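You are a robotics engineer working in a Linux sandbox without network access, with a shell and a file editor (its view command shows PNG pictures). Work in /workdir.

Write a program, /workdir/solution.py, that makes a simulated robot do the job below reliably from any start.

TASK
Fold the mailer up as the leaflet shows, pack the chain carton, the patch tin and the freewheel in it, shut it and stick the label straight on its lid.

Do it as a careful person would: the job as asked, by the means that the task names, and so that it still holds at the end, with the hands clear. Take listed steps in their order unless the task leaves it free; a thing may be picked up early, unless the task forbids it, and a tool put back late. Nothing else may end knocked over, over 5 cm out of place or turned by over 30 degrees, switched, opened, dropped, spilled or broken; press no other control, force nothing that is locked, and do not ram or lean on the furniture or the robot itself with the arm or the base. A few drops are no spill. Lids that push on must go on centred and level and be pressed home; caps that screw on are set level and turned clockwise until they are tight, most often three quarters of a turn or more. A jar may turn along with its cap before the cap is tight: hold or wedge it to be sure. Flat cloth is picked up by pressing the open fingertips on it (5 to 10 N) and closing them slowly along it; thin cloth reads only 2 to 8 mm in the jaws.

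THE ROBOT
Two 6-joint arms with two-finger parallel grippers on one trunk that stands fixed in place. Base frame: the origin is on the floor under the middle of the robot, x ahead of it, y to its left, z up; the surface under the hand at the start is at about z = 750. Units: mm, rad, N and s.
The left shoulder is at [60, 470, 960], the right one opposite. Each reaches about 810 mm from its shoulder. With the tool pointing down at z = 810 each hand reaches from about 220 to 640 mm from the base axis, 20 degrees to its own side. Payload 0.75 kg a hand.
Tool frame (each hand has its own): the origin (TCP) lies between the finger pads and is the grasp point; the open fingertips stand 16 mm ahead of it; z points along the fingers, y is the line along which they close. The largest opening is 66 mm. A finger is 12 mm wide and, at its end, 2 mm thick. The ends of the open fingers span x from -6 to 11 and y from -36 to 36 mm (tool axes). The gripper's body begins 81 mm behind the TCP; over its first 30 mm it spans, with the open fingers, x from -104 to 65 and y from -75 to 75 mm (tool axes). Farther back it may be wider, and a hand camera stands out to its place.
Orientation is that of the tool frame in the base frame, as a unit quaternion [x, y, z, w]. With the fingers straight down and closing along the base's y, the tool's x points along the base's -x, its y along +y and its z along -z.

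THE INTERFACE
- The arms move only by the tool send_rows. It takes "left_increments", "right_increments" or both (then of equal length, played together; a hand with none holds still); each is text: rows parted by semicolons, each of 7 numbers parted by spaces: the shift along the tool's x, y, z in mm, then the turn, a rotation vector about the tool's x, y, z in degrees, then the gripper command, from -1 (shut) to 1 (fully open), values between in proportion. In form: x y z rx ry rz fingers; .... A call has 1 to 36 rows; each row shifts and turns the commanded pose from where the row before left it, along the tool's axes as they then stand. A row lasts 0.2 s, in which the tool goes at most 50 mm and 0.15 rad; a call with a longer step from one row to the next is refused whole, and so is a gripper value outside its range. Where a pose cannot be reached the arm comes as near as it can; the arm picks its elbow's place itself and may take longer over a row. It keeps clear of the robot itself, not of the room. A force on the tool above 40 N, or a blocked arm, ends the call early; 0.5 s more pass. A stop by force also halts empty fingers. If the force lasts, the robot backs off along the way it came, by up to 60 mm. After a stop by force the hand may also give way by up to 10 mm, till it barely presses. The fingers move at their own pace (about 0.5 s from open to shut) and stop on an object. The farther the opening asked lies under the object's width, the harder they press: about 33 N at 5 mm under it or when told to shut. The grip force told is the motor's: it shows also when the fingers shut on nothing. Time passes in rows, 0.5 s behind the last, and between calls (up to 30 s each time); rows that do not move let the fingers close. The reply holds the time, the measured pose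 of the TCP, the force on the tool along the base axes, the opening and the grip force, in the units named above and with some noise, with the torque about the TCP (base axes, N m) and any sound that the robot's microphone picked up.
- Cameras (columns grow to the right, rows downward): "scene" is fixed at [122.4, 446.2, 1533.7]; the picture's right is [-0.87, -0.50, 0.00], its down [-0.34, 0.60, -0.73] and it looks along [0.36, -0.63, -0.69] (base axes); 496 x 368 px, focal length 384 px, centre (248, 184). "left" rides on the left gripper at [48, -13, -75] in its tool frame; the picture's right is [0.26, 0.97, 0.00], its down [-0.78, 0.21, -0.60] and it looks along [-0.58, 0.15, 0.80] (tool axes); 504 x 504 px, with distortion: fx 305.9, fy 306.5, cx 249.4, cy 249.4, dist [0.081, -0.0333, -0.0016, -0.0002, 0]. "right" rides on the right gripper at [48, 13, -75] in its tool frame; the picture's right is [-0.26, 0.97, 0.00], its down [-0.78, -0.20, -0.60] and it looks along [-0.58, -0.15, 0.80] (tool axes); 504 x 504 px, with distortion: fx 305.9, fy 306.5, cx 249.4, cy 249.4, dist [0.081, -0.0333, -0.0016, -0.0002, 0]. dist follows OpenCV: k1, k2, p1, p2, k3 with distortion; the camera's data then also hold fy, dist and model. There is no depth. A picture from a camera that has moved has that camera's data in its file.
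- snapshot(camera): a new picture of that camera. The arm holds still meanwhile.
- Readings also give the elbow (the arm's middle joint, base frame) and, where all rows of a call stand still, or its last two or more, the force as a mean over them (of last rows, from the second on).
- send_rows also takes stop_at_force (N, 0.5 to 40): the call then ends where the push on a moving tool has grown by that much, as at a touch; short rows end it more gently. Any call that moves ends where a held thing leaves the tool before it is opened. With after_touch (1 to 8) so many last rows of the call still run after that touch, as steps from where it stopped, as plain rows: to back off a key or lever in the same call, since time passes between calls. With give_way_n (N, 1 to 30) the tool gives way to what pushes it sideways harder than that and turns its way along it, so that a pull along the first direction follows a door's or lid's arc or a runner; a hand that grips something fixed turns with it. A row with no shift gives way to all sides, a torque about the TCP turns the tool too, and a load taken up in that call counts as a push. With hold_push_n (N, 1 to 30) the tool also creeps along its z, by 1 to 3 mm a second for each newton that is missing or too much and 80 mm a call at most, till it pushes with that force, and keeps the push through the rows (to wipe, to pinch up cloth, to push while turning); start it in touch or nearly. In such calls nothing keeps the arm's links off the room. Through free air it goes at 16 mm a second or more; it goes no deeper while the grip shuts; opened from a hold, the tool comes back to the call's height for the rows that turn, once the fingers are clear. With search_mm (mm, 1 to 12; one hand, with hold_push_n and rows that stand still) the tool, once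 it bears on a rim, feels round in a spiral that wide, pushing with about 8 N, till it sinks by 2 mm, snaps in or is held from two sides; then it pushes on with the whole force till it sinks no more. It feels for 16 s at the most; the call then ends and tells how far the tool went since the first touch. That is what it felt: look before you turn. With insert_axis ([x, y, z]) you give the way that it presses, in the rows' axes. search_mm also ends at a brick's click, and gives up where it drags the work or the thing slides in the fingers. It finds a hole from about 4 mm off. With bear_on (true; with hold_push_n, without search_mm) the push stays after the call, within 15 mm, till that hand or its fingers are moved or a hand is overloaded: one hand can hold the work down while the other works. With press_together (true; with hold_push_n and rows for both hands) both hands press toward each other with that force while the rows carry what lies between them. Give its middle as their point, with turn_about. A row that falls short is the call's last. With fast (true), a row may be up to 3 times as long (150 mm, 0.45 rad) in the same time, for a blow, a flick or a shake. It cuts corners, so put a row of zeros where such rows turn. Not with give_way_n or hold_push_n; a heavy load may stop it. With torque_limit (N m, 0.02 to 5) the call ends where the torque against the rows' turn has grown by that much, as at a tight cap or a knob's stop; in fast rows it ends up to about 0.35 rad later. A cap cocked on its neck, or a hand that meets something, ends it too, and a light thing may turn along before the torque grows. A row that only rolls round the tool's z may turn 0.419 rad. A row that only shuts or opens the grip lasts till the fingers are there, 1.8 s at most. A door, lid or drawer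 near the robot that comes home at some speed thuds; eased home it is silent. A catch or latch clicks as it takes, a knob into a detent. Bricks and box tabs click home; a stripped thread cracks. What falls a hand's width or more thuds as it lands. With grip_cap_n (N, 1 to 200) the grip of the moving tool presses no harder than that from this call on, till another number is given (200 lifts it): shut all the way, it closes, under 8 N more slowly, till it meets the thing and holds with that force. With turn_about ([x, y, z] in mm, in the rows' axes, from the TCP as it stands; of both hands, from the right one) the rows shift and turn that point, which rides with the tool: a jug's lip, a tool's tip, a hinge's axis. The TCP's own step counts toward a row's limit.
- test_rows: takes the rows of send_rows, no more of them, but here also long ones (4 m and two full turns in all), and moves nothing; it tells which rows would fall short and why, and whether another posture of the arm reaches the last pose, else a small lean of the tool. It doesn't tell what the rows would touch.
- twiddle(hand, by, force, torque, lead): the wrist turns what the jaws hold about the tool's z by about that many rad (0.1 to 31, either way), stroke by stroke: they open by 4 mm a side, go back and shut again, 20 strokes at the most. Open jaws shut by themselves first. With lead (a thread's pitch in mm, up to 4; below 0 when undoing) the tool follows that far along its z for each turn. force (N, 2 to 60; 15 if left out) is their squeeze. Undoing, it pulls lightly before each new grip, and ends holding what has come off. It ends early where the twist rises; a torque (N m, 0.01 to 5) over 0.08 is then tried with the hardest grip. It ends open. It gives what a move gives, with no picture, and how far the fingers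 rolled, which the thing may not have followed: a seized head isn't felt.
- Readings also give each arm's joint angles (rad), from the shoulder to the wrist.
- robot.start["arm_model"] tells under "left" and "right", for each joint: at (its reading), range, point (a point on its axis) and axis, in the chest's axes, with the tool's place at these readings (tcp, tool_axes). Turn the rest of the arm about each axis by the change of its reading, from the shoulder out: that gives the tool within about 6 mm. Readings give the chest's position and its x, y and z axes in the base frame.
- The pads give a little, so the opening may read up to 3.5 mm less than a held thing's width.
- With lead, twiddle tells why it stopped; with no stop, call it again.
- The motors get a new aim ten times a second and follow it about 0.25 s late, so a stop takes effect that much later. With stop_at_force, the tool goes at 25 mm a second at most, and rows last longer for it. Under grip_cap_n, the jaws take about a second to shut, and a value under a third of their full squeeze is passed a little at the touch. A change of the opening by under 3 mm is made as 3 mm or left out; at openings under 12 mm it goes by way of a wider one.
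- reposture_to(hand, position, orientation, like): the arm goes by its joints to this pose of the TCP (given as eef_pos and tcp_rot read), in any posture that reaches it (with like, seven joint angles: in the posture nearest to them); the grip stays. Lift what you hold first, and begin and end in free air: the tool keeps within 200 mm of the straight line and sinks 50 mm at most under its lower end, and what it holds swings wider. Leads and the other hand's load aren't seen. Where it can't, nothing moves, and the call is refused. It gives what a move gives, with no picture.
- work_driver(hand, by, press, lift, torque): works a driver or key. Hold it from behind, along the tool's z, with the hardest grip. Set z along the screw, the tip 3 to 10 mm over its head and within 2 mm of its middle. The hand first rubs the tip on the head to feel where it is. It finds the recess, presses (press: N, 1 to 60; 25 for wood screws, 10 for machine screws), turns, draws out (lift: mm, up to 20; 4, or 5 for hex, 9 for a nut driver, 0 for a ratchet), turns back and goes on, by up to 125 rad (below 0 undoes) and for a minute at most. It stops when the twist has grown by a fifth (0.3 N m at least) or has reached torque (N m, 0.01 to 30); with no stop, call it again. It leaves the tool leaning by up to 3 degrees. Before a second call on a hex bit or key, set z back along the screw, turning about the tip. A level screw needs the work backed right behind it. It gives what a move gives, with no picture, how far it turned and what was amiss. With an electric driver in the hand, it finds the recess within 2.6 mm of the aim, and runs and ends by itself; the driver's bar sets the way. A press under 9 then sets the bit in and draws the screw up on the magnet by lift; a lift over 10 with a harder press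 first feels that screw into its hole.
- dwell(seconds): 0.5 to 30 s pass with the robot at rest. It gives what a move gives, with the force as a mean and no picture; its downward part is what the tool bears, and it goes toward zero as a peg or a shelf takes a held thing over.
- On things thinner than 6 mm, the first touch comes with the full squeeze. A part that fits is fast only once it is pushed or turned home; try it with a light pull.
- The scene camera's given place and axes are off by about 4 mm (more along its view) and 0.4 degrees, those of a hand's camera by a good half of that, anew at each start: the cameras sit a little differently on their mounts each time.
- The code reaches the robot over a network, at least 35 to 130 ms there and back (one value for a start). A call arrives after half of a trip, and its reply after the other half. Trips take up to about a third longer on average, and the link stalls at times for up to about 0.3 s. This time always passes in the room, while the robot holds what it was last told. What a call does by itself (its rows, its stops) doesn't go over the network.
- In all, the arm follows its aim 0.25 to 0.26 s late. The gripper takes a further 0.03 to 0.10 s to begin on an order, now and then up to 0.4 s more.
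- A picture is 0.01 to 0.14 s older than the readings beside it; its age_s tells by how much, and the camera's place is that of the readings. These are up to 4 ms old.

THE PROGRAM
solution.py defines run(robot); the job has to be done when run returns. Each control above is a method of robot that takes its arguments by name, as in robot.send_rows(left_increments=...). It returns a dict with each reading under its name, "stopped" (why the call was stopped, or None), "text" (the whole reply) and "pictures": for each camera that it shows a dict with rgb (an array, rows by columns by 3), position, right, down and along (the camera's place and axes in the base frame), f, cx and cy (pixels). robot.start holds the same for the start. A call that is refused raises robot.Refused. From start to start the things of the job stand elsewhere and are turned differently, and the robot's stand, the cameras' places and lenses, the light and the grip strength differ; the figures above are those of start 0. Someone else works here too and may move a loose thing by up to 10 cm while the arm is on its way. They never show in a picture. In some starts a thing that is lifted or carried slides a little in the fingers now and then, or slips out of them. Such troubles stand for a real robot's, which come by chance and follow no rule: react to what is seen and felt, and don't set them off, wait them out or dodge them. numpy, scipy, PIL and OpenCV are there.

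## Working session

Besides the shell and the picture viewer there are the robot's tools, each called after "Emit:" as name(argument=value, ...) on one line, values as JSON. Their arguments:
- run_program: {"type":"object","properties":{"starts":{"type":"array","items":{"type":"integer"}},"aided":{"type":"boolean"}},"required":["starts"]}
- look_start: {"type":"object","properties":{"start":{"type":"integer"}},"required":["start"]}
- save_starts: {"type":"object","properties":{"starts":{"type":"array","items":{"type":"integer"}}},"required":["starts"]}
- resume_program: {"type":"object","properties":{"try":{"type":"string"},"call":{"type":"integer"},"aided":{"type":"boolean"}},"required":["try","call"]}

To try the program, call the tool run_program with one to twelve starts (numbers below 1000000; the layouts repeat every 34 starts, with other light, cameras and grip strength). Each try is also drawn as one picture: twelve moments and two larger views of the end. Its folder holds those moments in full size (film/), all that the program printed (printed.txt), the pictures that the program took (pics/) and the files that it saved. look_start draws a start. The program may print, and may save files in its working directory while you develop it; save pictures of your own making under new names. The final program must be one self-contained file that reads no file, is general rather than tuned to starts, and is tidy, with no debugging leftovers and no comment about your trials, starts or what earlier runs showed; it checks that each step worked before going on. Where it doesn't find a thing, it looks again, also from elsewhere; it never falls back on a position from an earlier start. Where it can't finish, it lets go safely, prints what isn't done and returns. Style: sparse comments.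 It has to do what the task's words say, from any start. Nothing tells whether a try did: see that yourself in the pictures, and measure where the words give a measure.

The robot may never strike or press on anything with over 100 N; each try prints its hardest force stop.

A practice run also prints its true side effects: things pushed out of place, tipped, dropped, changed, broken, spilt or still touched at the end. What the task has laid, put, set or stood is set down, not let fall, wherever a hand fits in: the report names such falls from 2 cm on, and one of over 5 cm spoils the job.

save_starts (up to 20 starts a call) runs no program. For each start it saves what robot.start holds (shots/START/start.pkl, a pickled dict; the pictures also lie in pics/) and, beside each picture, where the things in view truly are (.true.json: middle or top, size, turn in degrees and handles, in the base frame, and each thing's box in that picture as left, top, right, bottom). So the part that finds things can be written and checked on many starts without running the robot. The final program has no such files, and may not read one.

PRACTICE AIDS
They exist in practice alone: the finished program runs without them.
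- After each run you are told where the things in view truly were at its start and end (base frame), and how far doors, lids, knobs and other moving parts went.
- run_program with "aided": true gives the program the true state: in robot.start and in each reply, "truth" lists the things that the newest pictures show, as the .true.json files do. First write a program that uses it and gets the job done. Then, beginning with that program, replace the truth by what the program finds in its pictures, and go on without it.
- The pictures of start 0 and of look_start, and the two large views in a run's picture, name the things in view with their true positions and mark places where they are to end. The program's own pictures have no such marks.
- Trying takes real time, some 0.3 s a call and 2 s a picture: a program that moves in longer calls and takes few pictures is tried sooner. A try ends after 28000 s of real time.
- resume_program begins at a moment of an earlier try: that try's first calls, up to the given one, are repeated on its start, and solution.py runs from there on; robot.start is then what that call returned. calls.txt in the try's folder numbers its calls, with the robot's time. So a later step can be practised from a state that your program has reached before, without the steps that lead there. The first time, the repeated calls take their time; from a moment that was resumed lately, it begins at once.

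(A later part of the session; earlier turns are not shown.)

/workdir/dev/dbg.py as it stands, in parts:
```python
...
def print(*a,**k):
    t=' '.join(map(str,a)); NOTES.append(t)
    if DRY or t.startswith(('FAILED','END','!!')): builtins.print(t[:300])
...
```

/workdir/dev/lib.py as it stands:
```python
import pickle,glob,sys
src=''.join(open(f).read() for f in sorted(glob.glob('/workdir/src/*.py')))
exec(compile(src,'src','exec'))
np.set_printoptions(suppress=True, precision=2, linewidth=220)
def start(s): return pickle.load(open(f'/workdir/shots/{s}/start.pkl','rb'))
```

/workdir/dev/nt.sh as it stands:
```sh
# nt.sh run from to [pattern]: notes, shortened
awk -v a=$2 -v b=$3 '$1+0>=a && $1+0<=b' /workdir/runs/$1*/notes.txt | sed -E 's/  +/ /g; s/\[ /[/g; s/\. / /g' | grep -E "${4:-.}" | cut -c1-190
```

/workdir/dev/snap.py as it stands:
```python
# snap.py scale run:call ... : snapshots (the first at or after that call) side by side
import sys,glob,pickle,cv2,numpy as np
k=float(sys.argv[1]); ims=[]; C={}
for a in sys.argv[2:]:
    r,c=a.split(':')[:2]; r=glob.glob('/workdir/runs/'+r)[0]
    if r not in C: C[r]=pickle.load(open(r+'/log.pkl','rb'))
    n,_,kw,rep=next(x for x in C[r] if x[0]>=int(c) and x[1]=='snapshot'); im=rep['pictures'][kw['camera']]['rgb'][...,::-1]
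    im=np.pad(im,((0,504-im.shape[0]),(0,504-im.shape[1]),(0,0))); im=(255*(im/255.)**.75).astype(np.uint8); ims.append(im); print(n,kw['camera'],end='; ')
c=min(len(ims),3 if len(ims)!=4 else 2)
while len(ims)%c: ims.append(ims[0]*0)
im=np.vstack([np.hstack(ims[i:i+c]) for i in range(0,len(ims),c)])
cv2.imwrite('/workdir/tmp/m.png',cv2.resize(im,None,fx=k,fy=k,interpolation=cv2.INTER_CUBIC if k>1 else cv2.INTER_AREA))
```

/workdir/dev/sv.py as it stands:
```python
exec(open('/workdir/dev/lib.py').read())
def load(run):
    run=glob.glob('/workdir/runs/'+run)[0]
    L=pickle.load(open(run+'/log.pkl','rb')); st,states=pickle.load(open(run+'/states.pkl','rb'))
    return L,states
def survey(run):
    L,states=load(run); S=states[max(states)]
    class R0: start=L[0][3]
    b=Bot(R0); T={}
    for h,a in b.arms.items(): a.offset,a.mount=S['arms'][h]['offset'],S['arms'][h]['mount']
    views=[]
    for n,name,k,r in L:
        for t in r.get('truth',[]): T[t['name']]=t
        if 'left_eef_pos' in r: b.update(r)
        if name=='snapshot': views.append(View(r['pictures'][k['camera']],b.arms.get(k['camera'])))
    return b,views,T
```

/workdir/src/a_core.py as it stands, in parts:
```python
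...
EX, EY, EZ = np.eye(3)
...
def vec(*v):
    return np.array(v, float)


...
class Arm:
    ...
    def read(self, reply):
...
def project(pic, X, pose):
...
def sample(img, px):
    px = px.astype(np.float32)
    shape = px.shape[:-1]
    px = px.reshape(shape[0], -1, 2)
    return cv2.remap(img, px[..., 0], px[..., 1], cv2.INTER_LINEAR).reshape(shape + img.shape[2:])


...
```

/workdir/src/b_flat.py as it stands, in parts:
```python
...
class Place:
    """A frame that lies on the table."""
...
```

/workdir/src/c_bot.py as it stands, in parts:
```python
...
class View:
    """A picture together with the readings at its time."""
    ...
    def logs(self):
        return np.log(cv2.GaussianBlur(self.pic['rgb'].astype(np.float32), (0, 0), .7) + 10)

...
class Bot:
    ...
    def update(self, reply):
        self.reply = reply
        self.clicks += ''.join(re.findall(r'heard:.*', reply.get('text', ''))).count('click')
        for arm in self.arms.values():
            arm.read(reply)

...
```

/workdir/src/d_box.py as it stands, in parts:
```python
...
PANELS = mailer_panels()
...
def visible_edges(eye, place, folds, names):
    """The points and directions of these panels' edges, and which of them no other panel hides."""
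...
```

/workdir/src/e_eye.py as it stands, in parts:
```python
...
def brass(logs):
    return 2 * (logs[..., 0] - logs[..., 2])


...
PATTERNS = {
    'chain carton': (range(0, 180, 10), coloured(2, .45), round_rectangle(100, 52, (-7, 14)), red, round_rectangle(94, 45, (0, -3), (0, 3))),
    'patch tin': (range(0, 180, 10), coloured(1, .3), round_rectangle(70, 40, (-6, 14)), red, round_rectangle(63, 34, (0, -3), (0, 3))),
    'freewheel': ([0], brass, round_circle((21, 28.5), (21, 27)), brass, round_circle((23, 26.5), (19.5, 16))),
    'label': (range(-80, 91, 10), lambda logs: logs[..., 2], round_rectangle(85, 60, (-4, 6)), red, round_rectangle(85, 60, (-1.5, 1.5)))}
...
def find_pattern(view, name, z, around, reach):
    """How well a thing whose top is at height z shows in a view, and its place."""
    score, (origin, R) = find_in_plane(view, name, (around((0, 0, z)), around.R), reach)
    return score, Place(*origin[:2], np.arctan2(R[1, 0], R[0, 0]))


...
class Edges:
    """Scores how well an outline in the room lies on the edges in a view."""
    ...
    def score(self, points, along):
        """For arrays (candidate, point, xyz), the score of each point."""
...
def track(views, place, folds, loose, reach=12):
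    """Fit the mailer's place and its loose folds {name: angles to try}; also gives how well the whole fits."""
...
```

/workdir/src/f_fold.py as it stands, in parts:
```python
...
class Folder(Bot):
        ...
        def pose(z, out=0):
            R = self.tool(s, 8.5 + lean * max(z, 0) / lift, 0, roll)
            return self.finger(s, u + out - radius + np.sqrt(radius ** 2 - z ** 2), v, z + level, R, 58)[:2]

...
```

```bash
cd /workdir; for s in 1 5 11 14 3; do echo "-- $s"; grep -n -E "==|over|raise|FAILED" runs/096_start$s/notes.txt | awk -F: '$2+0>135 && $2+0<200' | cut -d: -f2- | sed -E 's/  +/ /g; s/\[ /[/g; s/\. / /g' | cut -c1-170 | tail -8; done
```

```text
-- 1
144 raise l [-89.7 -17.5 30.5] e[0.3 -2 8.2] F[4 2 11] w2 [368 -30 751 y-91 t0] FW72 LBE102 LFE89 RBE102 
153 == t402 s0.16 err [1 0.5 0.3] | [366 -27 751 y-89 t0] FW50 LBE102 RBE102 
156 over l [12.4 -20.1 22.6] e[3.4 -1.7 1 ] F[-2 -9 10] w0 [371 -29 751 y-89 t0] FW153 LBE102 LFE-52 RBE102 RFE-51 
160 == t439 s0.17 err [0.5 -0.5 -0 ] RF+26 | [371 -29 751 y-89 t0] FW91 LBE102 RBE102 RFE-26 
166 ear over l [-58.6 -41 32.7] e[-4.9 5 -1.8] F[5 6 -4] w4 [372 -27 752 y-89 t0] FW84 LFE152 RBE102 RFE-26 
171 == t481 s0.19 err [-1 0.5 -0.3] RF+26 | [372 -27 751 y-89 t0] LFE91 RBE102 RFE-26 
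-- 5
137 == t355 s0.20 err [0.5 -2 -0.5] | [345 -28 752 y-90 t0] LBE102 RBE102 
152 raise l [-90.3 -17.1 32.4] e[-0.3 -1.6 10.1] F[0 0 15] w2 [354 -31 751 y-94 t0] FW64 LFE89 RBE102 
161 == t422 s0.17 err [0 -1.5 -0.3] | [347 -29 751 y-89 t0] FW50 LBE102 RBE102 
164 over l [6.5 -13.2 36.4] e[-2.5 5.2 14.9] F[-5 -3 7] w0 [347 -29 751 y-89 t0] FW142 LBE102 LFE-18 RBE102 RFE-14 
168 == t458 s0.13 err [1 -1.5 -0.3] F+20 | [347 -29 751 y-89 t0] FW68 LBE102 RBE102 
-- 11
137 == t342 s0.21 err [0 1 0.] | [370 -27 752 y-92 t0] RBE102 
152 raise l [-90.1 -18.7 31.5] e[-0.1 -3.2 9.2] F[4 2 12] w2 [373 -26 751 y-94 t0] FW72 LBE102 LFE89 RBE102 
161 == t407 s0.18 err [0.5 -0.5 0.5] | [368 -27 751 y-91 t0] FW50 LBE102 RBE102 
164 over l [12.1 -19.4 24 ] e[3.1 -1 2.4] F[-2 -8 9] w0 [370 -29 751 y-91 t0] FW154 LBE102 LFE-58 RBE102 RFE-57 
168 == t444 s0.18 err [0.5 0.5 0.8] RF+30 | [370 -29 751 y-91 t0] FW92 LBE102 RBE102 RFE-30 
174 ear over l [-55.9 -40.8 36 ] e[-2.3 5.2 1.5] F[6 5 -4] w3 [371 -27 752 y-91 t0] FW85 LFE154 RBE102 RFE-30 
179 == t486 s0.20 err [-0.5 0 0.3] RF+30 | [371 -27 752 y-91 t0] LFE92 RBE102 RFE-30 
-- 14
138 == t355 s0.18 err [-1 -3 0.] | [357 -27 752 y-91 t0] LBE102 RBE102 
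153 raise l [-89.4 -16.6 30.5] e[0.6 -1.1 8.2] F[4 3 12] w2 [360 -30 751 y-92 t0] FW77 LBE102 LFE90 RBE102 
162 == t421 s0.16 err [1.5 -2 0.8] | [357 -30 751 y-90 t0] FW50 LBE102 RBE102 
165 over l [13.2 -17.9 24.7] e[4.2 0.5 3.1] F[-1 -7 8] w0 [361 -32 751 y-90 t0] FW154 LBE102 LFE-57 RBE102 RFE-56 
169 == t458 s0.15 err [0.5 -3 1 ] RF+29 | [361 -32 751 y-90 t0] FW92 LBE102 RBE102 RFE-30 
175 ear over l [-62.5 -39.4 34.5] e[-8.8 6.7 0 ] F[-4 3 0] w4 [363 -32 751 y-90 t0] FW85 LFE150 RBE102 RFE-30 
180 == t500 s0.17 err [-1.5 -2 -0 ] RF+29 | [364 -33 751 y-90 t0] LBE102 LFE90 RBE102 RFE-30 
-- 3
161 raise l [-89.6 -17.8 29.7] e[0.4 -2.3 7.4] F[3 3 11] w2 [360 -31 751 y-91 t0] FW78 LBE102 LFE91 RBE102 
170 == t430 s0.16 err [1 -1 0.3] | [359 -31 751 y-90 t0] FW50 LBE102 RBE102 
173 over l [11.6 -21.1 24.5] e[2.6 -2.7 3 ] F[-3 -9 10] w0 [362 -33 751 y-90 t0] FW152 LBE102 LFE-50 RBE102 RFE-49 
177 == t466 s0.15 err [0.5 -2 0.3] RF+25 | [362 -32 751 y-90 t0] FW91 LBE102 RBE102 RFE-25 
183 ear over l [-62.7 -39.3 33.7] e[-9.1 6.7 -0.8] F[-1 4 -1] w4 [364 -31 751 y-90 t0] FW84 LFE150 RBE102 RFE-25 
188 == t508 s0.18 err [-0.5 0 -0.3] RF+25 | [365 -31 752 y-90 t0] LBE102 LFE90 RBE102 RFE-25 
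194 ear over r [61.4 -41.1 35.3] e[7.7 5 0.8] F[2 3 -3] w4 [367 -34 752 y-90 t0] FW84 LBE102 LFE90 RFE152 
198 == t550 s0.19 err [-0.5 0 -0.3] | [367 -34 751 y-90 t0] FW89 LBE102 LFE89 
```

```bash
cd /workdir && cat dev/calls.py; python dev/calls.py 096_start5 161 165 | cut -c1-260; python dev/calls.py 096_start6 138 143 | cut -c1-260; sh dev/nt.sh 096_start6 120 143
```

```text
# calls.py run a b : readings of calls a..b in the blank's frame
import sys,glob,pickle
exec(open('/workdir/dev/lib.py').read())
run=glob.glob('/workdir/runs/'+sys.argv[1]+'*')[0]; L=pickle.load(open(run+'/log.pkl','rb')); np.set_printoptions(suppress=True,precision=1,linewidth=200)
for n,name,k,r in L:
    if int(sys.argv[2])<=n<=int(sys.argv[3]) and 'left_eef_pos' in r:
        m=[t for t in r.get('truth',[]) if t['name']=='mailer']; pl=Place(*m[0]['centre'][:2],np.radians(m[0]['yaw'])) if m else pl
        o='%d %s %s'%(n,name,[int(x) for x in (*pl.xyt[:2],np.degrees(pl.xyt[2]))])
        for h in HANDS:
            if h+'_increments' in k:
                R=Rot.from_quat(r[h+'_tcp_rot']).as_matrix()
                o+=' %s%d %s F%s w%.0f'%(h[0],k[h+'_increments'].count(';')+1,pl.local(r[h+'_eef_pos']+R@TIP),np.array(r[h+'_force'])@pl.R,r[h+'_gripper_width'])
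        print(o,r.get('stopped') and r['stopped'][:30] or '')
162 send_rows [347, -29, -89] l27 [   7.5 -128.4   61.6] F[2.1 1.1 2.2] w0 
163 send_rows [347, -29, -89] l25 [  6.  -16.5  35.3] F[-10.6  -8.6   9.4] w0 
164 dwell [347, -29, -89] 
165 send_rows [347, -29, -89] l11 [  6.8 -87.1  47.8] F[5.5 4.4 0.1] w0 
138 send_rows [358, -29, -90] r30 [ 19.6 -73.7  22.7] F[ 5.  -3.3  3.5] w0 
139 send_rows [359, -28, -91] r8 [ 19.2 -72.6  12.7] F[ 5.1 -7.1 20.6] w0 
140 send_rows [359, -28, -91] l21 [-118.8  -79.3   14.6] F[2.9 1.9 3. ] w58 
141 send_rows [359, -28, -91] l5 [-118.3  -80.4    3.8] F[-0.   0.7 15.1] w58 
142 send_rows [359, -28, -91] l7 [-115.8  -79.8    2.7] F[-24.7  -7.2  14.9] w51 
143 send_rows [362, -30, -90] l14 [-121.   -80.5    2.3] F[-2.7 -0.8 -0.6] w42 stopped in row 4 (right hand):
121 closed l [-119 91.5 3.7] e[-4.2 -0 0.6] F[-18 -13 8] w51 [361 -29 752 y-90 t0] RBE102 
122 pried l [-113.5 92.2 27.1] e[-4.1 0.7 -0 ] F[-12 -4 -2] w51 [362 -29 752 y-90 t0] LBE27 RBE102 
125 closed l [-118.4 91.3 3.4] e[-3.7 -0.2 0.3] F[-18 -14 8] w49 [362 -29 752 y-90 t0] LBE8 RBE102 
126 pried l [-106.9 90.4 34.7] e[3.5 -1.1 3.3] F[6 8 -3] w33 [362 -29 752 y-91 t0] LBE50 RBE102 
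127 stood l [-91.5 83.8 33.3] e[-1.5 1.3 -4 ] F[-11 -8 0] w2 [361 -29 752 y-90 t0] LBE88 RBE102 
132 pressed l [-38.2 85.7 9.6] e[-2 1.7 -0.9] F[-9 -6 7] w36 [359 -29 751 y-90 t0] LBE172 RBE102 
137 == t342 s0.20 err [1 -1 -0.3] | [358 -29 752 y-90 t0] LBE102 RBE102 
142 closed l [-121.4 -76.8 3.4] e[-6.6 -0.3 0.2] F[-25 -7 15] w51 [359 -28 752 y-91 t0] RBE102 
```

```bash
cd /workdir && cat > dev/moves.py <<'E'
# moves.py runglob : things that changed place, with the call span
import sys,glob,pickle,numpy as np
for run in sorted(glob.glob('/workdir/runs/'+sys.argv[1]+'*')):
    L=pickle.load(open(run+'/log.pkl','rb')); last={}; ev={}
    for n,name,k,r in L:
        for t in r.get('truth',[]):
            a=t['name']
            if a in ('mailer','label feeder','mailer leaflet','patch tin','freewheel','chain carton'):
                c=np.array(t['centre'])
                if a in last and np.linalg.norm(c-last[a][1])>(12 if a=='mailer' else 2.5):
                    e=ev.setdefault(a,[])
                    if e and last[a][0]-e[-1][1]<=2: e[-1][1]=n; e[-1][3]=c
                    else: e.append([last[a][0],n,last[a][1],c])
                last[a]=n,c
    print(run.split('start')[-1],'|'.join(' %s:'%a.split()[-1]+','.join(' %d-%d(%+d %+d)'%(i,j,*(d-c)[:2]) for i,j,c,d in e) for a,e in ev.items()))
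E
python dev/moves.py 096; grep -h -E "survey|slid|room" runs/096_start1/notes.txt runs/096_start9/notes.txt | cut -c1-130
```

```text
1  freewheel: 29-34(+208 +80)| mailer: 45-46(+43 +63)| tin: 45-46(-4 +22)
10  freewheel: 29-32(+15 +28), 43-48(+14 +83), 349-355(-20 -344), 410-411(+0 +2)| tin: 50-51(-41 +99), 314-315(-1 +17), 327-331(-161 -176)| mailer: 63-64(-17 +128), 72-73(-10 +16)| carton: 364-366(-49 -38), 380-384(-89 -256)
11  freewheel: 29-33(+230 +104)| carton: 38-41(-7 +158)| mailer: 53-54(+40 +87)
13  freewheel: 30-33(+38 +224), 311-313(-85 -48), 326-332(-150 -292), 354-355(+3 +1), 360-361(+3 -1)| mailer: 45-46(+35 +79), 54-55(+2 +18)| tin: 297-301(-106 -213), 360-361(+4 -1)| carton: 341-345(-238 -195), 354-355(+3 +2), 360-361(+3 +0)
14  freewheel: 30-33(-7 +171)| mailer: 45-46(+10 +107)
2  carton: 30-33(+251 +109)| tin: 31-32(+21 +30)| freewheel: 36-37(-34 +89)| mailer: 49-50(+38 +111)
3  tin: 29-33(+192 +111), 305-309(-231 -294), 364-365(+3 -1), 385-386(+3 -1)| freewheel: 37-41(+21 +173), 318-324(-135 -352), 364-365(+3 -1)| mailer: 53-54(+46 +108)| carton: 331-332(-74 -8), 345-349(+42 -351), 364-365(+4 -1)
4  carton: 30-33(+55 +158), 334-338(-230 -320), 374-375(+2 -2), 384-385(-8 +0)| mailer: 45-46(+33 +68), 54-55(+12 +14)| freewheel: 266-268(-64 +54), 319-325(+105 -382), 384-385(-6 +0)| tin: 306-310(-76 -245), 384-385(-11 +0)
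5  freewheel: 30-33(+273 +154)| tin: 38-41(-39 +132)| mailer: 53-54(+80 +138), 62-63(+2 +17)
6  freewheel: 29-33(+166 +117)| carton: 38-41(-105 +166)| mailer: 53-54(-17 +105), 62-63(-7 +17)
8  freewheel: 29-33(+279 +120), 318-323(-230 -349)| tin: 38-41(-12 +236), 305-309(-131 -306)| mailer: 53-54(+47 +58), 62-63(+8 +9)| carton: 333-337(-118 -227)
9  carton: 30-33(+97 +111)| mailer: 45-46(+25 +121), 54-55(+13 +23), 63-64(+8 +11)| tin: 306-310(-228 -206)
26 survey {'patch': (274, 184, 103), 'freew': (395, 205, 0), 'chain': (557, 177, 26)}
26 room 673 393 l [-410.6    6.7  329.9] e[-0.7 -0.6  1.9] F[ 2 10  2] w66 [314 -102 751 y-92 t0]  
41 survey {'patch': (274, 184, 103), 'freew': (604, 285, 0), 'chain': (557, 176, 26)}
26 survey {'patch': (597, 215, 48), 'freew': (267, 241, 0), 'chain': (433, 181, 87)}
26 room 676 345 l [-460.2  212.2  332.8] e[-1.9  0.8  2.1] F[6 8 2] w66 [317 -195 751 y-67 t0]  
41 survey {'patch': (598, 215, 50), 'freew': (268, 241, 0), 'chain': (532, 291, 1)}
302 survey {'patch': (598, 215, 48), 'freew': (269, 242, 0), 'chain': (532, 291, 0)}
325 survey {'freew': (269, 242, 0), 'chain': (533, 291, 1)}
334 survey {'freew': (269, 242, 0), 'chain': (532, 292, 1)}
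343 survey {'freew': (269, 242, 0), 'chain': (533, 291, 1)}
352 survey {'freew': (269, 241, 0), 'chain': (533, 291, 1)}
361 survey {'freew': (269, 242, 0), 'chain': (533, 292, 1)}
```

```bash
cd /workdir && python dev/calls.py 096_start4 262 269 | cut -c1-200;  sh dev/nt.sh 096_start10 300 335 | cut -c1-120; python - <<'E'
import pickle
for r,a,b,nm in (('096_start4',255,275,'freewheel'),('096_start10',310,320,'patch tin'),('096_start2',28,34,'patch tin'),('096_start2',28,34,'chain carton')):
    L=pickle.load(open('/workdir/runs/%s/log.pkl'%r,'rb'))
    print(r,nm,[(n,[int(x) for x in t['centre']],t['yaw'],t['tilt']) for n,name,k,r in L if a<=n<=b for t in r.get('truth',[]) if t['name']==nm])
E
```

```text
262 dwell [377, -33, -89] 
263 send_rows [377, -33, -88] l17 [-196.6  -12.2  153.9] F[ 5.2  6.2 -3.8] w64 
264 send_rows [377, -33, -88] l13 [-288.4  -20.1  160.5] F[-1.8 -7.3 -0.5] w64 
267 send_rows [376, -33, -88] l25 [-250.2    2.1   45.8] F[0.2 2.  3.6] w56 
268 send_rows [376, -33, -88] l22 [-133.8    3.6   86. ] F[-6.6 -3.4  2.3] w56 
269 send_rows [376, -33, -88] l16 [-104.7    1.5   56.8] F[ 2.2 -0.4  6.3] w56 
305 == t868 s0.20 err [1 -1 0.5] | [365 -19 751 y-86 t0] LBE90 LIW92 LOW90 LWT87 RBE90 RFE90 RIW98 ROW90 RWT81 
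312 survey {'patch': (531, 169, 10), 'freew': (388, 282, 0), 'chain': (501, 274, 34)}
315 slid l [-200.9 179.7 18.1] e[1.9 -3.4 1.1] F[8 8 -1] w0 [365 -19 751 y-86 t0] BW89 LBE90 LIW92 LOW90 LWT87 RFE90 RIW
323 survey {'patch': (529, 186, 10), 'freew': (388, 282, 0), 'chain': (501, 274, 34)}
327 gripped l [-195.7 178.6 1.3] e[-1.9 -1.3 -0.7] F[0 -2 6] w39 [365 -19 751 y-86 t0] BW89 LBE90 LFE90 LIW92 LOW90 LWT8
330 over l [-32.2 3.3 87.5] e[-0.2 -0.7 0.9] F[-13 -5 -1] w39 [365 -19 751 y-86 t0] BW89 FW89 LBE90 LFE90 LIW92 LOW90 LW
331 down l [-32.6 4.1 4 ] e[-0.6 0.1 -0.6] F[-3 0 7] w39 [365 -19 751 y-86 t0] BW89 FW89 LBE90 LFE90 LIW92 LOW90 LWT87 L
096_start4 freewheel [(255, [339, 257, 758], 132.0, 0), (256, [339, 257, 758], 132.0, 0), (257, [339, 257, 758], 132.0, 0), (258, [339, 257, 758], 132.0, 0), (259, [339, 257, 758], 132.0, 0), (260, [339, 257, 758], 132.0, 0), (261, [339, 257, 758], 132.0, 0), (262, [339, 257, 758], 132.0, 0), (263, [339, 257, 758], 132.0, 0), (264, [339, 257, 758], 132.0, 0), (265, [339, 257, 758], 132.0, 0), (266, [339, 257, 758], 132.0, 0), (267, [304, 286, 759], 128.0, 0), (268, [275, 311, 758], 128.0, 0), (269, [275, 311, 758], 128.0, 0), (270, [275, 311, 758], 128.0, 0), (271, [275, 311, 758], 128.0, 0), (272, [275, 311, 758], 128.0, 0), (273, [275, 311, 758], 128.0, 0), (274, [275, 311, 758], 128.0, 0), (275, [275, 311, 758], 128.0, 0)]
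096_start10 patch tin [(310, [532, 170, 758], -171.0, 0), (311, [532, 170, 758], -171.0, 0), (312, [532, 170, 758], -171.0, 0), (313, [532, 170, 758], -171.0, 0), (314, [532, 170, 758], -171.0, 0), (315, [531, 187, 758], -169.0, 0), (316, [530, 188, 758], -169.0, 0), (317, [530, 188, 758], -169.0, 0), (318, [530, 188, 758], -169.0, 0), (319, [530, 188, 758], -169.0, 0), (320, [530, 188, 758], -169.0, 0)]
096_start2 patch tin [(28, [461, 279, 758], 153.0, 0), (29, [461, 279, 758], 153.0, 0), (30, [461, 279, 758], 153.0, 0), (31, [461, 279, 758], 153.0, 0), (32, [482, 309, 758], 176.0, 0), (33, [482, 309, 758], 176.0, 0), (34, [482, 309, 758], 176.0, 0)]
096_start2 chain carton [(28, [341, 189, 759], 117.0, 0), (29, [341, 189, 759], 117.0, 0), (30, [341, 188, 759], 117.0, 0), (31, [339, 191, 769], 117.0, 1), (32, [590, 298, 787], 0.0, 1), (33, [592, 297, 759], 0.0, 0), (34, [592, 297, 759], 0.0, 0)]
```

```bash
cd /workdir && for s in 10 13 3 4; do grep -E "grip \(|close |held|^[0-9]+ (laid|out)" runs/096_start$s/notes.txt | sed -E 's/  +/ /g' | cut -c1-130; done; python dev/calls.py 096_start10 442 443;python dev/calls.py 096_start13 403 404; python dev/snap.py .8 '096_start10':441 '096_start13':402 '096_start9':317 '096_start9':327
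```

```text
283 squeezed l [-87.4 -0.6 23.9] e[0. 0. 0.] F[3 2 2] w13 [365 -20 751 y-86 t0] LBE90 LFE90 LIW105 LOW90 LWT70 RBE90 RFE90 RIW98 R
442 grip (3.3333333333333335, Pinch(along=-33, across=0, slant=20), 35) r [402.9 30. 312. ] e[-0.2 0.1 -3. ] F[-1 8 3] w66 [369 -2
264 squeezed l [-89.5 -1.3 21.3] e[0. 0. 0.] F[3 3 0] w14 [364 -22 752 y-95 t0] LBE90 LFE90 LIW105 LOW90 LWT70 RBE90 RFE90 RIW99 R
403 grip (3.3333333333333335, Pinch(along=-33, across=0, slant=20), 35) r [385.1 96.3 314.4] e[-0.9 -1.1 -4.1] F[-3 7 3] w66 [374 
407 grip (3.3333333333333335, Pinch(along=-33, across=0, slant=20), 35) r [375.8 75.8 322.2] e[ 1. 0.7 -1.7] F[-2 8 3] w66 [374 -4
410 close 1.18 [-0.4 -0.6 0. ] r [366.5 56.7 95.2] e[-1.5 -1.1 -3.4] F[-1 3 5] w30 [374 -40 751 y-91 t0] BW91 FW89 LIW94 LOW90 LWT
416 held 1.24 4 r [ 23. -32.1 143.9] e[ 3. -0.1 -6.1] F[3 1 3] w0 [374 -40 751 y-91 t0] BW91 FW89 LIW94 LLW98 LOW90 LWT86 L91 RIW9
418 laid r [ 17.9 -30.2 74.4] e[0.4 2.3 5.6] F[ 1 -1 8] w0 [374 -40 751 y-91 t0] BW91 FW89 LIW94 LLW98 LOW90 LWT86 L91 RIW91 ROW90
421 out r [ 17.8 -69. 82.1] e[0.3 3.5 1.2] F[-7 4 -5] w12 [374 -40 751 y-91 t0] BW91 FW89 LIW94 LLW98 LOW90 LWT86 L91 RIW91 ROW90 
396 grip (10.0, Pinch(along=-33, across=0, slant=10), 30) r [389.9 33.5 319.8] e[ 0.1 -0.3 -2.4] F[-1 7 3] w66 [375 -32 751 y-84 t
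399 close 1.44 [-1.5 0.5 0. ] r [390.1 69.8 93.7] e[-2.2 -1.5 -3. ] F[1 1 4] w30 [375 -32 751 y-84 t0] BW91 FW89 LOW90 LWT84 L91 R
405 held 1.26 5 r [ 24. -31.7 143.7] e[ 4. 0.3 -6.3] F[ 2 -1 3] w0 [375 -32 751 y-84 t0] BW91 FW89 LIW95 LLW101 LOW90 LWT84 L91 RI
407 laid r [ 20. -27.6 73. ] e[0.8 1.7 4.4] F[ 4 -2 9] w0 [375 -32 751 y-84 t0] BW91 FW89 LIW95 LLW101 LOW90 LWT84 L92 RIW87 ROW90
410 out r [ 20.6 -69.1 79.1] e[ 1.5 0.2 -1.5] F[-5 3 -6] w12 [375 -32 751 y-84 t0] BW91 FW89 LIW95 LLW101 LOW90 LWT84 L91 RIW87 RO
443 send_rows [369, -22, -85] r22 [463.8  73.2 162.3] F[ 1.4  1.9 -1.9] w30 stopped in row 19 (right hand)
442 right; 403 right; 318 left; 327 left; Traceback (most recent call last):
  File "/workdir/dev/calls.py", line 7, in <module>
    m=[t for t in r.get('truth',[]) if t['name']=='mailer']; pl=Place(*m[0]['centre'][:2],np.radians(m[0]['yaw'])) if m else pl
                                                                                                                             ^^
NameError: name 'pl' is not defined
```

View /workdir/tmp/m.png

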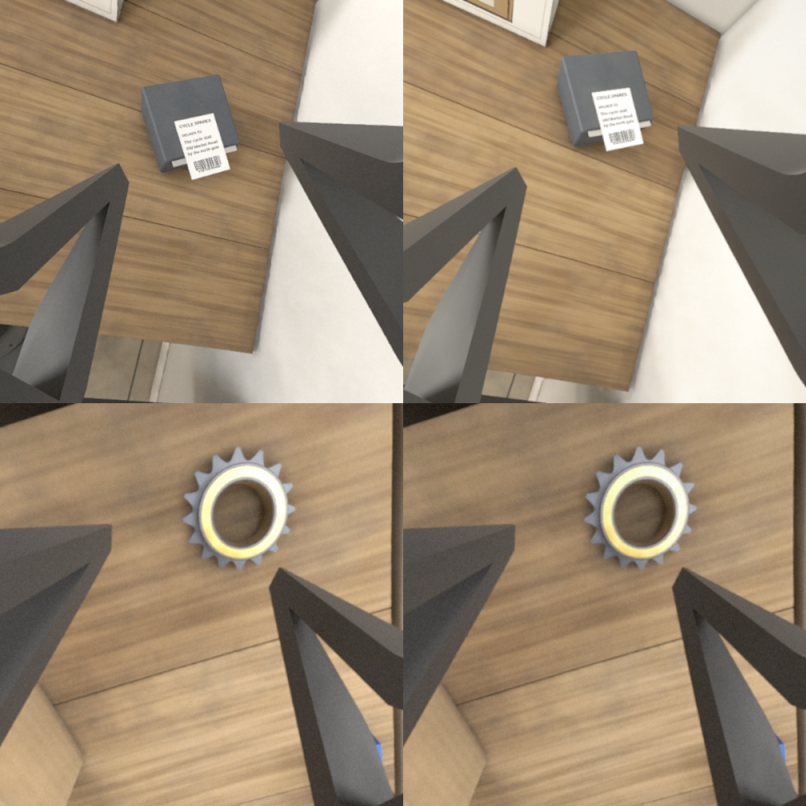

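```bash
cd /workdir && cat > dev/vw.py <<'E'
exec(open('/workdir/dev/sv.py').read())
import os
def allviews(run):
    """{call: (view, truth so far)}, states"""
    L,states=load(run); S=states[max(states)]
    st=pickle.load(open(glob.glob('/workdir/runs/'+run)[0]+'/states.pkl','rb'))[0]
    st['pictures']={c:dict(p,rgb=np.zeros((2,2,3))) for c,p in st['pictures'].items()}
    class R0: start=st
    b=Bot(R0); views={}; T={}
    for h,a in b.arms.items(): a.offset,a.mount=S['arms'][h]['offset'],S['arms'][h]['mount']
    for n,name,k,r in L:
        for t in r.get('truth',[]): T[t['name']]=t
        if 'left_eef_pos' in r: b.update(r)
        if name=='snapshot': views[n]=View(r['pictures'][k['camera']],b.arms.get(k['camera'])),dict(T)
    return views,states
def runs(g): return [os.path.basename(r) for r in sorted(glob.glob('/workdir/runs/'+g+'*'))]
def tile(view):
    im=np.ascontiguousarray((255*(view.pic['rgb'][...,::-1]/255.)**.75).astype(np.uint8)); return np.pad(im,((0,504-im.shape[0]),(0,504-im.shape[1]),(0,0)))
def overlay(view,place,folds,col=(0,0,255),im=None):
    if im is None: im=tile(view)
    P,_,seen=visible_edges(view.pose[0],place,folds,list(PANELS))
    for x in project(view.pic,P[seen],view.pose): cv2.circle(im,tuple(np.round(x*16).astype(int)),14,col,-1,cv2.LINE_AA,4)
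    return im
def sheet(ims,c=3,k=1):
    while len(ims)%c: ims.append(ims[0]*0)
    cv2.imwrite('/workdir/tmp/m.png',cv2.resize(np.vstack([np.hstack(ims[i:i+c]) for i in range(0,len(ims),c)]),None,fx=k,fy=k,interpolation=cv2.INTER_AREA))
E
cat > tmp/t10.py <<'E'
exec(open('/workdir/dev/vw.py').read())
cues={'old':brass,'2R-B':lambda l:2*l[...,0]-l[...,2],'2.5':lambda l:2.5*l[...,0]-1.5*l[...,2]}
res={k:([],[]) for k in cues}
for r in runs('096'):
    V,S=allviews(r)
    for n,(v,T) in V.items():
        if not v.arm or v.arm.name!='left' or 'freewheel' not in T or not (15<n<45 or n>300): continue
        c=vec(*T['freewheel']['centre'])+8*EZ
        px=project(v.pic,c+np.array([[30,0,0],[-30,0,0],[0,30,0],[0,-30,0],[0,0,0]]),v.pose)
        vis=(sample(v.free,px[None])>0).all() and c[1]>40
        d=np.linalg.norm(v.pose[0]-c)
        for k,f in cues.items():
            t=list(PATTERNS['freewheel']); t[1]=t[3]=f; PATTERNS['freewheel']=t
            s,p=find_pattern(v,'freewheel',17,Place(440,130,0),300)
            e=np.linalg.norm(p.origin[:2]-c[:2])
            if e>25: res[k][1].append(s)
            if vis: res[k][0].append((s*(e<25),e,d,r[9:],n))
for k,(a,b) in res.items():
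    a.sort(); print(k,len(a),'low:',[('%.2f'%x[0],int(x[2]),x[3],x[4]) for x in a[:14]],'\n median',np.median([x[0] for x in a]),'err',np.percentile([x[1] for x in a if x[0]>.7],[50,95]),'false',np.sort(b)[-8:])
E
timeout 570 python tmp/t10.py
```

```text
old 86 low: [('0.00', 155, '9', 354), ('0.00', 164, '10', 339), ('0.00', 272, '5', 18), ('0.55', 155, '9', 318), ('0.57', 155, '9', 336), ('0.58', 353, '4', 39), ('0.58', 154, '9', 345), ('0.61', 155, '9', 327), ('0.63', 352, '4', 24), ('0.80', 163, '10', 348), ('0.88', 470, '2', 18), ('0.92', 351, '10', 38), ('0.92', 358, '9', 24), ('0.93', 357, '9', 323)] 
 median 1.443568229675293 err [2.77 8.22] false [0.   0.   0.   0.   0.   0.   0.6  0.63]
2R-B 86 low: [('0.00', 212, '8', 303), ('1.11', 470, '2', 18), ('1.27', 433, '14', 18), ('1.39', 441, '13', 18), ('1.44', 155, '9', 318), ('1.45', 386, '3', 18), ('1.46', 504, '14', 26), ('1.46', 155, '9', 354), ('1.50', 428, '2', 24), ('1.52', 155, '9', 327), ('1.52', 154, '9', 345), ('1.52', 155, '9', 336), ('1.55', 404, '2', 43), ('1.56', 453, '14', 41)] 
 median 1.7724348306655884 err [2.14 7.96] false [0 0 0 0 0 0 0 0]
2.5 86 low: [('0.00', 164, '10', 339), ('0.00', 212, '8', 303), ('1.17', 470, '2', 18), ('1.34', 155, '9', 318), ('1.35', 155, '9', 354), ('1.40', 433, '14', 18), ('1.41', 155, '9', 336), ('1.41', 154, '9', 345), ('1.43', 155, '9', 327), ('1.44', 441, '13', 18), ('1.58', 386, '3', 18), ('1.58', 504, '14', 26), ('1.61', 346, '3', 22), ('1.62', 370, '4', 22)] 
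 median 1.8472263813018799 err [2.29 7.98] false [0.   0.   0.   0.   0.   0.   0.56 0.59]
```

```bash
cd /workdir && python - <<'E'
p='src/e_eye.py'; s=open(p).read()
s=s.replace("return 2 * (logs[..., 0] - logs[..., 2])","return 2 * logs[..., 0] - logs[..., 2]")
open(p,'w').write(s)
E
cat >> dev/vw.py <<'E'
NAMES={n:('mailer '+{'front':'front wall','back':'back wall','lid':'lid','flap':'tuck flap'}.get(n,n.replace('outer','outer wall').replace('inner','inner wall').replace('top','wall top').replace('wing','lid wing'))) for n in PANELS if n!='base'}
def senses(run):
    """(call, views, prior place, prior folds, true place, true folds, scene)"""
    V,states=allviews(run); S=states[max(states)]; out=[]
    for n,c,xyt,folds in S['V'].get('senses',[]):
        if n+1 in V:
            T=V[n+1][1]; m=T['mailer']
            out.append((n,[V[i][0] for i in range(n-c+1,n+1)],Place(*xyt),folds,Place(*(vec(*m['centre'][:2],np.radians(m['yaw']))+S['V']['d'])),
                        {**folds,**{k:T[t]['now'] for k,t in NAMES.items() if t in T}},V[n+1][0]))
    return out
E
cat > tmp/t11.py <<'E'
exec(open('/workdir/dev/vw.py').read())
ims=[]
for r in ('096_start5','096_start3'):
    S=senses(r)
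    for n,views,pl,f,tp,tf,scene in S[2:6]:
        print(r,n,len(views),{k:int(v) for k,v in tf.items() if abs(v)>3})
        ims+= [overlay(v,tp,tf) for v in views]
sheet(ims[:9],3,.9)
E
python tmp/t11.py
```

```text
096_start5 160 1 {'front': 50, 'left front ear': -35, 'left back ear': 102, 'right back ear': 101}
096_start5 167 1 {'front': 67, 'left front ear': -7, 'left back ear': 102, 'right back ear': 101}
096_start3 169 1 {'front': 50, 'left front ear': -31, 'left back ear': 102, 'right back ear': 101}
096_start3 176 1 {'front': 90, 'left front ear': -10, 'left back ear': 102, 'right front ear': -25, 'right back ear': 101}
096_start3 187 2 {'front': 88, 'left front ear': 89, 'left back ear': 102, 'right front ear': -25, 'right back ear': 101}
096_start3 197 1 {'front': 89, 'left front ear': 89, 'left back ear': 102, 'right front ear': 90, 'right back ear': 101}
```

View /workdir/tmp/m.png

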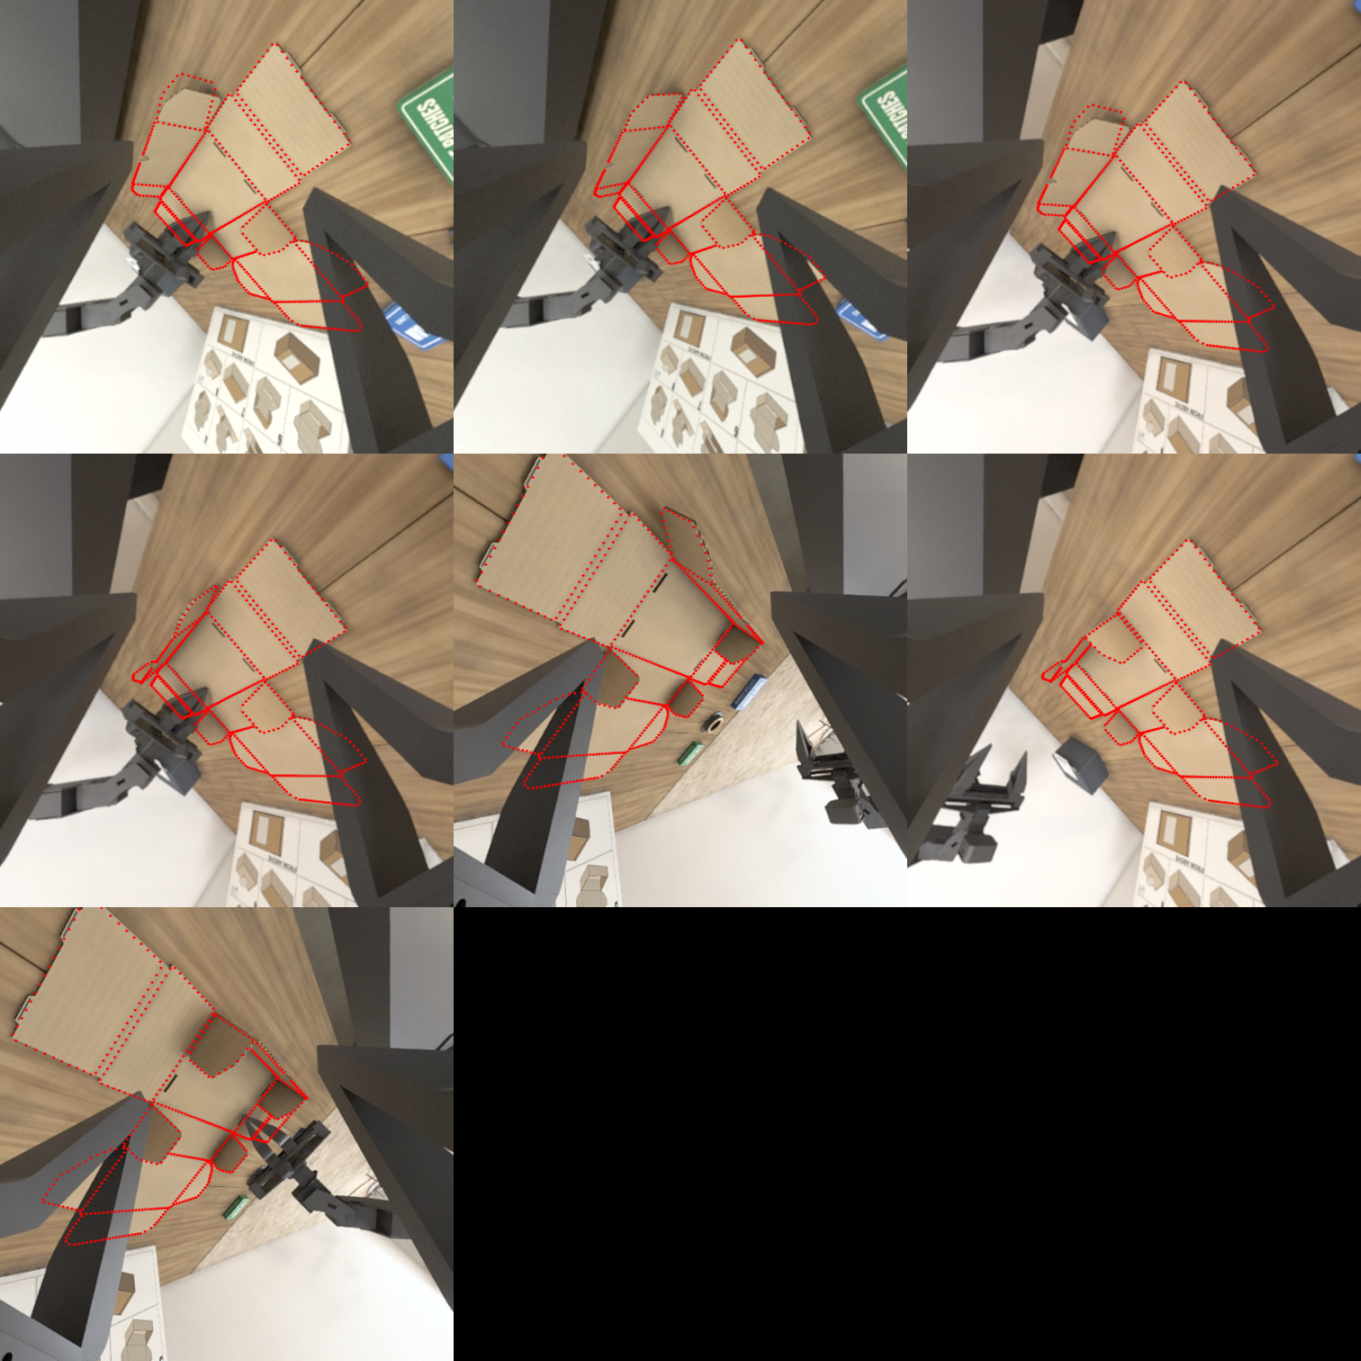

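```bash
cd /workdir && python - <<'E'
p='dev/vw.py'; s=open(p).read()
s=s.replace("T[t['name']]=t\n","T[t['name']]=dict(t,n=n)\n")
s=s.replace("{**folds,**{k:T[t]['now'] for k,t in NAMES.items() if t in T}}","{k:T[t]['now'] for k,t in NAMES.items() if t in T and T[t]['n']>=n-c}")
open(p,'w').write(s)
E
cat > tmp/t11.py <<'E'
exec(open('/workdir/dev/vw.py').read())
ims=[]
for r in runs('096'):
    S=senses(r); o=''
    for i,(n,views,pl,f,tp,tf,scene) in enumerate(S[:6]):
        loose={}
        for v in views:
            h=v.arm.name
            if i<2: loose[h+' back ear']=np.arange(0,131,5)
            else: loose.update({'front':np.arange(0,111,4),h+' front ear':np.arange(-50,131,5)})
        p,fo,sc=track(views,pl,f,loose)
        o+=' |'+' '.join('%s%d/%s'%(''.join(w[0] for w in k.split()).upper(),fo[k],'%d'%tf[k] if k in tf else '?') for k in loose)
    print(r[9:],o)
E
timeout 570 python tmp/t11.py
```

```text
1  |RBE104/102 LBE1/? |RBE104/102 LBE100/? |F47/49 LFE-6/? |F105/91 LFE-1/? |F90/? RFE-2/-26 LFE86/90
10  |RBE104/102 LBE-1/0 |RBE104/102 LBE105/102 |F46/49 LFE-5/? |F105/86 LFE-1/? |F99/? RFE0/-11 LFE106/91 |F89/87 RFE95/?
11  |RBE105/102 LBE0/? |RBE103/102 LBE101/? |F49/49 LFE-8/? |F103/92 LFE-1/? |F91/? RFE-2/-30 LFE93/91
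13  |RBE105/101 LBE1/0 |RBE104/101 LBE105/101 |F48/50 LFE-6/? |F94/91 LFE-4/? |F88/? RFE-26/-26 LFE91/90 |F92/89 RFE86/?
14  |RBE104/102 LBE2/0 |RBE103/102 LBE100/102 |F106/50 LFE-1/? |F108/91 LFE-1/? |F104/? RFE0/-29 LFE-2/89
2  |RBE104/102 LBE0/0 |RBE100/99 LBE102/102 |F48/50 LFE-7/? |F98/89 LFE-4/? |F90/? RFE-22/-22 LFE89/90 |F90/89 RFE96/?
3  |RBE109/102 LBE-1/0 |RBE105/102 LBE104/102 |F47/50 LFE-4/? |F101/90 LFE-4/? |F100/? RFE-1/-25 LFE-5/89 |F91/89 RFE94/?
4  |RBE105/102 LBE2/0 |RBE104/102 LBE100/102 |F48/49 LFE-8/? |F106/89 LFE-4/? |F94/88 RFE-3/-21 LFE-1/89 |F91/88 RFE94/?
5  |RBE109/102 LBE-1/0 |RBE105/101 LBE105/102 |F46/50 LFE-5/? |F106/67 LFE0/?
6  |RBE103/102 LBE-1/0 |RBE103/102 LBE106/102
8  |RBE103/100 LBE-1/? |RBE102/100 LBE102/? |F48/50 LFE-7/? |F105/90 LFE-2/? |F86/? RFE-2/-25 LFE91/91 |F91/88 RFE91/?
9  |RBE107/102 LBE-1/0 |RBE104/102 LBE104/102 |F48/49 LFE-8/? |F104/89 LFE-1/? |F90/89 RFE-4/-22 LFE91/89 |F91/89 RFE94/?
```

```bash
cd /workdir && cat > tmp/t12.py <<'E'
exec(open('/workdir/dev/vw.py').read())
import time
def outline_score(e,place,folds,sig=2.5):
    points,along,seen=visible_edges(e.pose[0],place,folds,list(PANELS))
    points,along=points[seen],along[seen]
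    # three samples per mark
    points=np.vstack([points+along*d for d in (-2,0,2)]); along=np.vstack([along]*3)
    sc=e.score(points[None],along)[0]
    px=project(e.pic,points,e.pose)
    cell=(np.floor(px/3)@[1,4096]).astype(int)
    _,inv,cnt=np.unique(cell,return_inverse=True,return_counts=True)
    return (sc/cnt[inv]).sum()
def best(edges,place,folds,cands):
    sc=[sum(outline_score(e,place,{**folds,**c}) for e in edges) for c in cands]
    return cands[int(np.argmax(sc))]
if __name__=='__main__':
  for r in runs('096')[int(sys.argv[1])::2]:
    S=senses(r); o=''; t0=time.time()
    for i,(n,views,pl,f,tp,tf,scene) in enumerate(S[:6]):
        if i<2: continue
        p,fo,sc=track(views,pl,f,{'front':np.array([f['front']])}); fo=dict(f)
        E=[Edges(v,1.5) for v in views]
        if i<4: c=best(E,p,fo,[{'front':a,'left front ear':b,'right front ear':b} for a in range(30,106,4) for b in range(-40,11,8)])
        else:
            c={}
            for k in ('front',*[v.arm.name+' front ear' for v in views],'front'):
                if i==4 and not c: fo['right front ear']=-25
                c.update(best(E,p,{**fo,**c},[{k:a} for a in (range(40,106,3) if k=='front' else range(-45,130,5))]))
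        o+=' |'+' '.join('%s%d/%s'%(''.join(w[0] for w in k.split()).upper(),c[k],'%d'%tf[k] if k in tf else '?') for k in c)
    print(r[9:],o,'%.0fs'%(time.time()-t0))
E
export OMP_NUM_THREADS=1 OPENBLAS_NUM_THREADS=1; (timeout 570 python tmp/t12.py 0 > tmp/o1 & timeout 570 python tmp/t12.py 1 > tmp/o2; wait); cat tmp/o1 tmp/o2
```

```text
1  |F50/49 LFE-8/? RFE-8/0 |F94/91 LFE-16/? RFE-16/-26 |F85/? RFE-25/-26 LFE90/90 2s
11  |F50/49 LFE-8/? RFE-8/0 |F94/92 LFE-24/? RFE-24/-30 |F85/? RFE-30/-30 LFE90/91 2s
14  |F50/50 LFE-8/? RFE-8/0 |F62/91 LFE-24/? RFE-24/-29 |F88/? RFE-30/-29 LFE90/89 2s
3  |F50/50 LFE-8/? RFE-8/0 |F90/90 LFE-8/? RFE-8/-25 |F88/? RFE-25/-25 LFE90/89 |F88/89 RFE90/? 2s
5  |F50/50 LFE-8/? RFE-8/0 |F66/67 LFE-8/? RFE-8/0 1s
8  |F50/50 LFE-8/? RFE-8/0 |F90/90 LFE-8/? RFE-8/-25 |F88/? RFE-30/-25 LFE90/91 |F85/88 RFE90/? 2s
10  |F50/49 LFE-8/? RFE-8/0 |F58/86 LFE-8/? RFE-8/-11 |F85/? RFE-10/-11 LFE90/91 |F85/87 RFE90/? 2s
13  |F50/50 LFE-8/? RFE-8/0 |F86/91 LFE-24/? RFE-24/-26 |F88/? RFE-30/-26 LFE90/90 |F91/89 RFE95/? 2s
2  |F50/50 LFE-8/? RFE-8/0 |F90/89 LFE-8/? RFE-8/-22 |F88/? RFE-25/-22 LFE90/90 |F85/89 RFE90/? 2s
4  |F50/49 LFE-8/? RFE-8/0 |F90/89 LFE-8/? RFE-8/-21 |F88/88 RFE-20/-21 LFE90/89 |F91/88 RFE95/? 2s
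6  0s
9  |F50/49 LFE-8/? RFE-8/0 |F90/89 LFE-16/? RFE-16/-22 |F91/89 RFE-25/-22 LFE100/89 |F91/89 RFE95/? 2s
```

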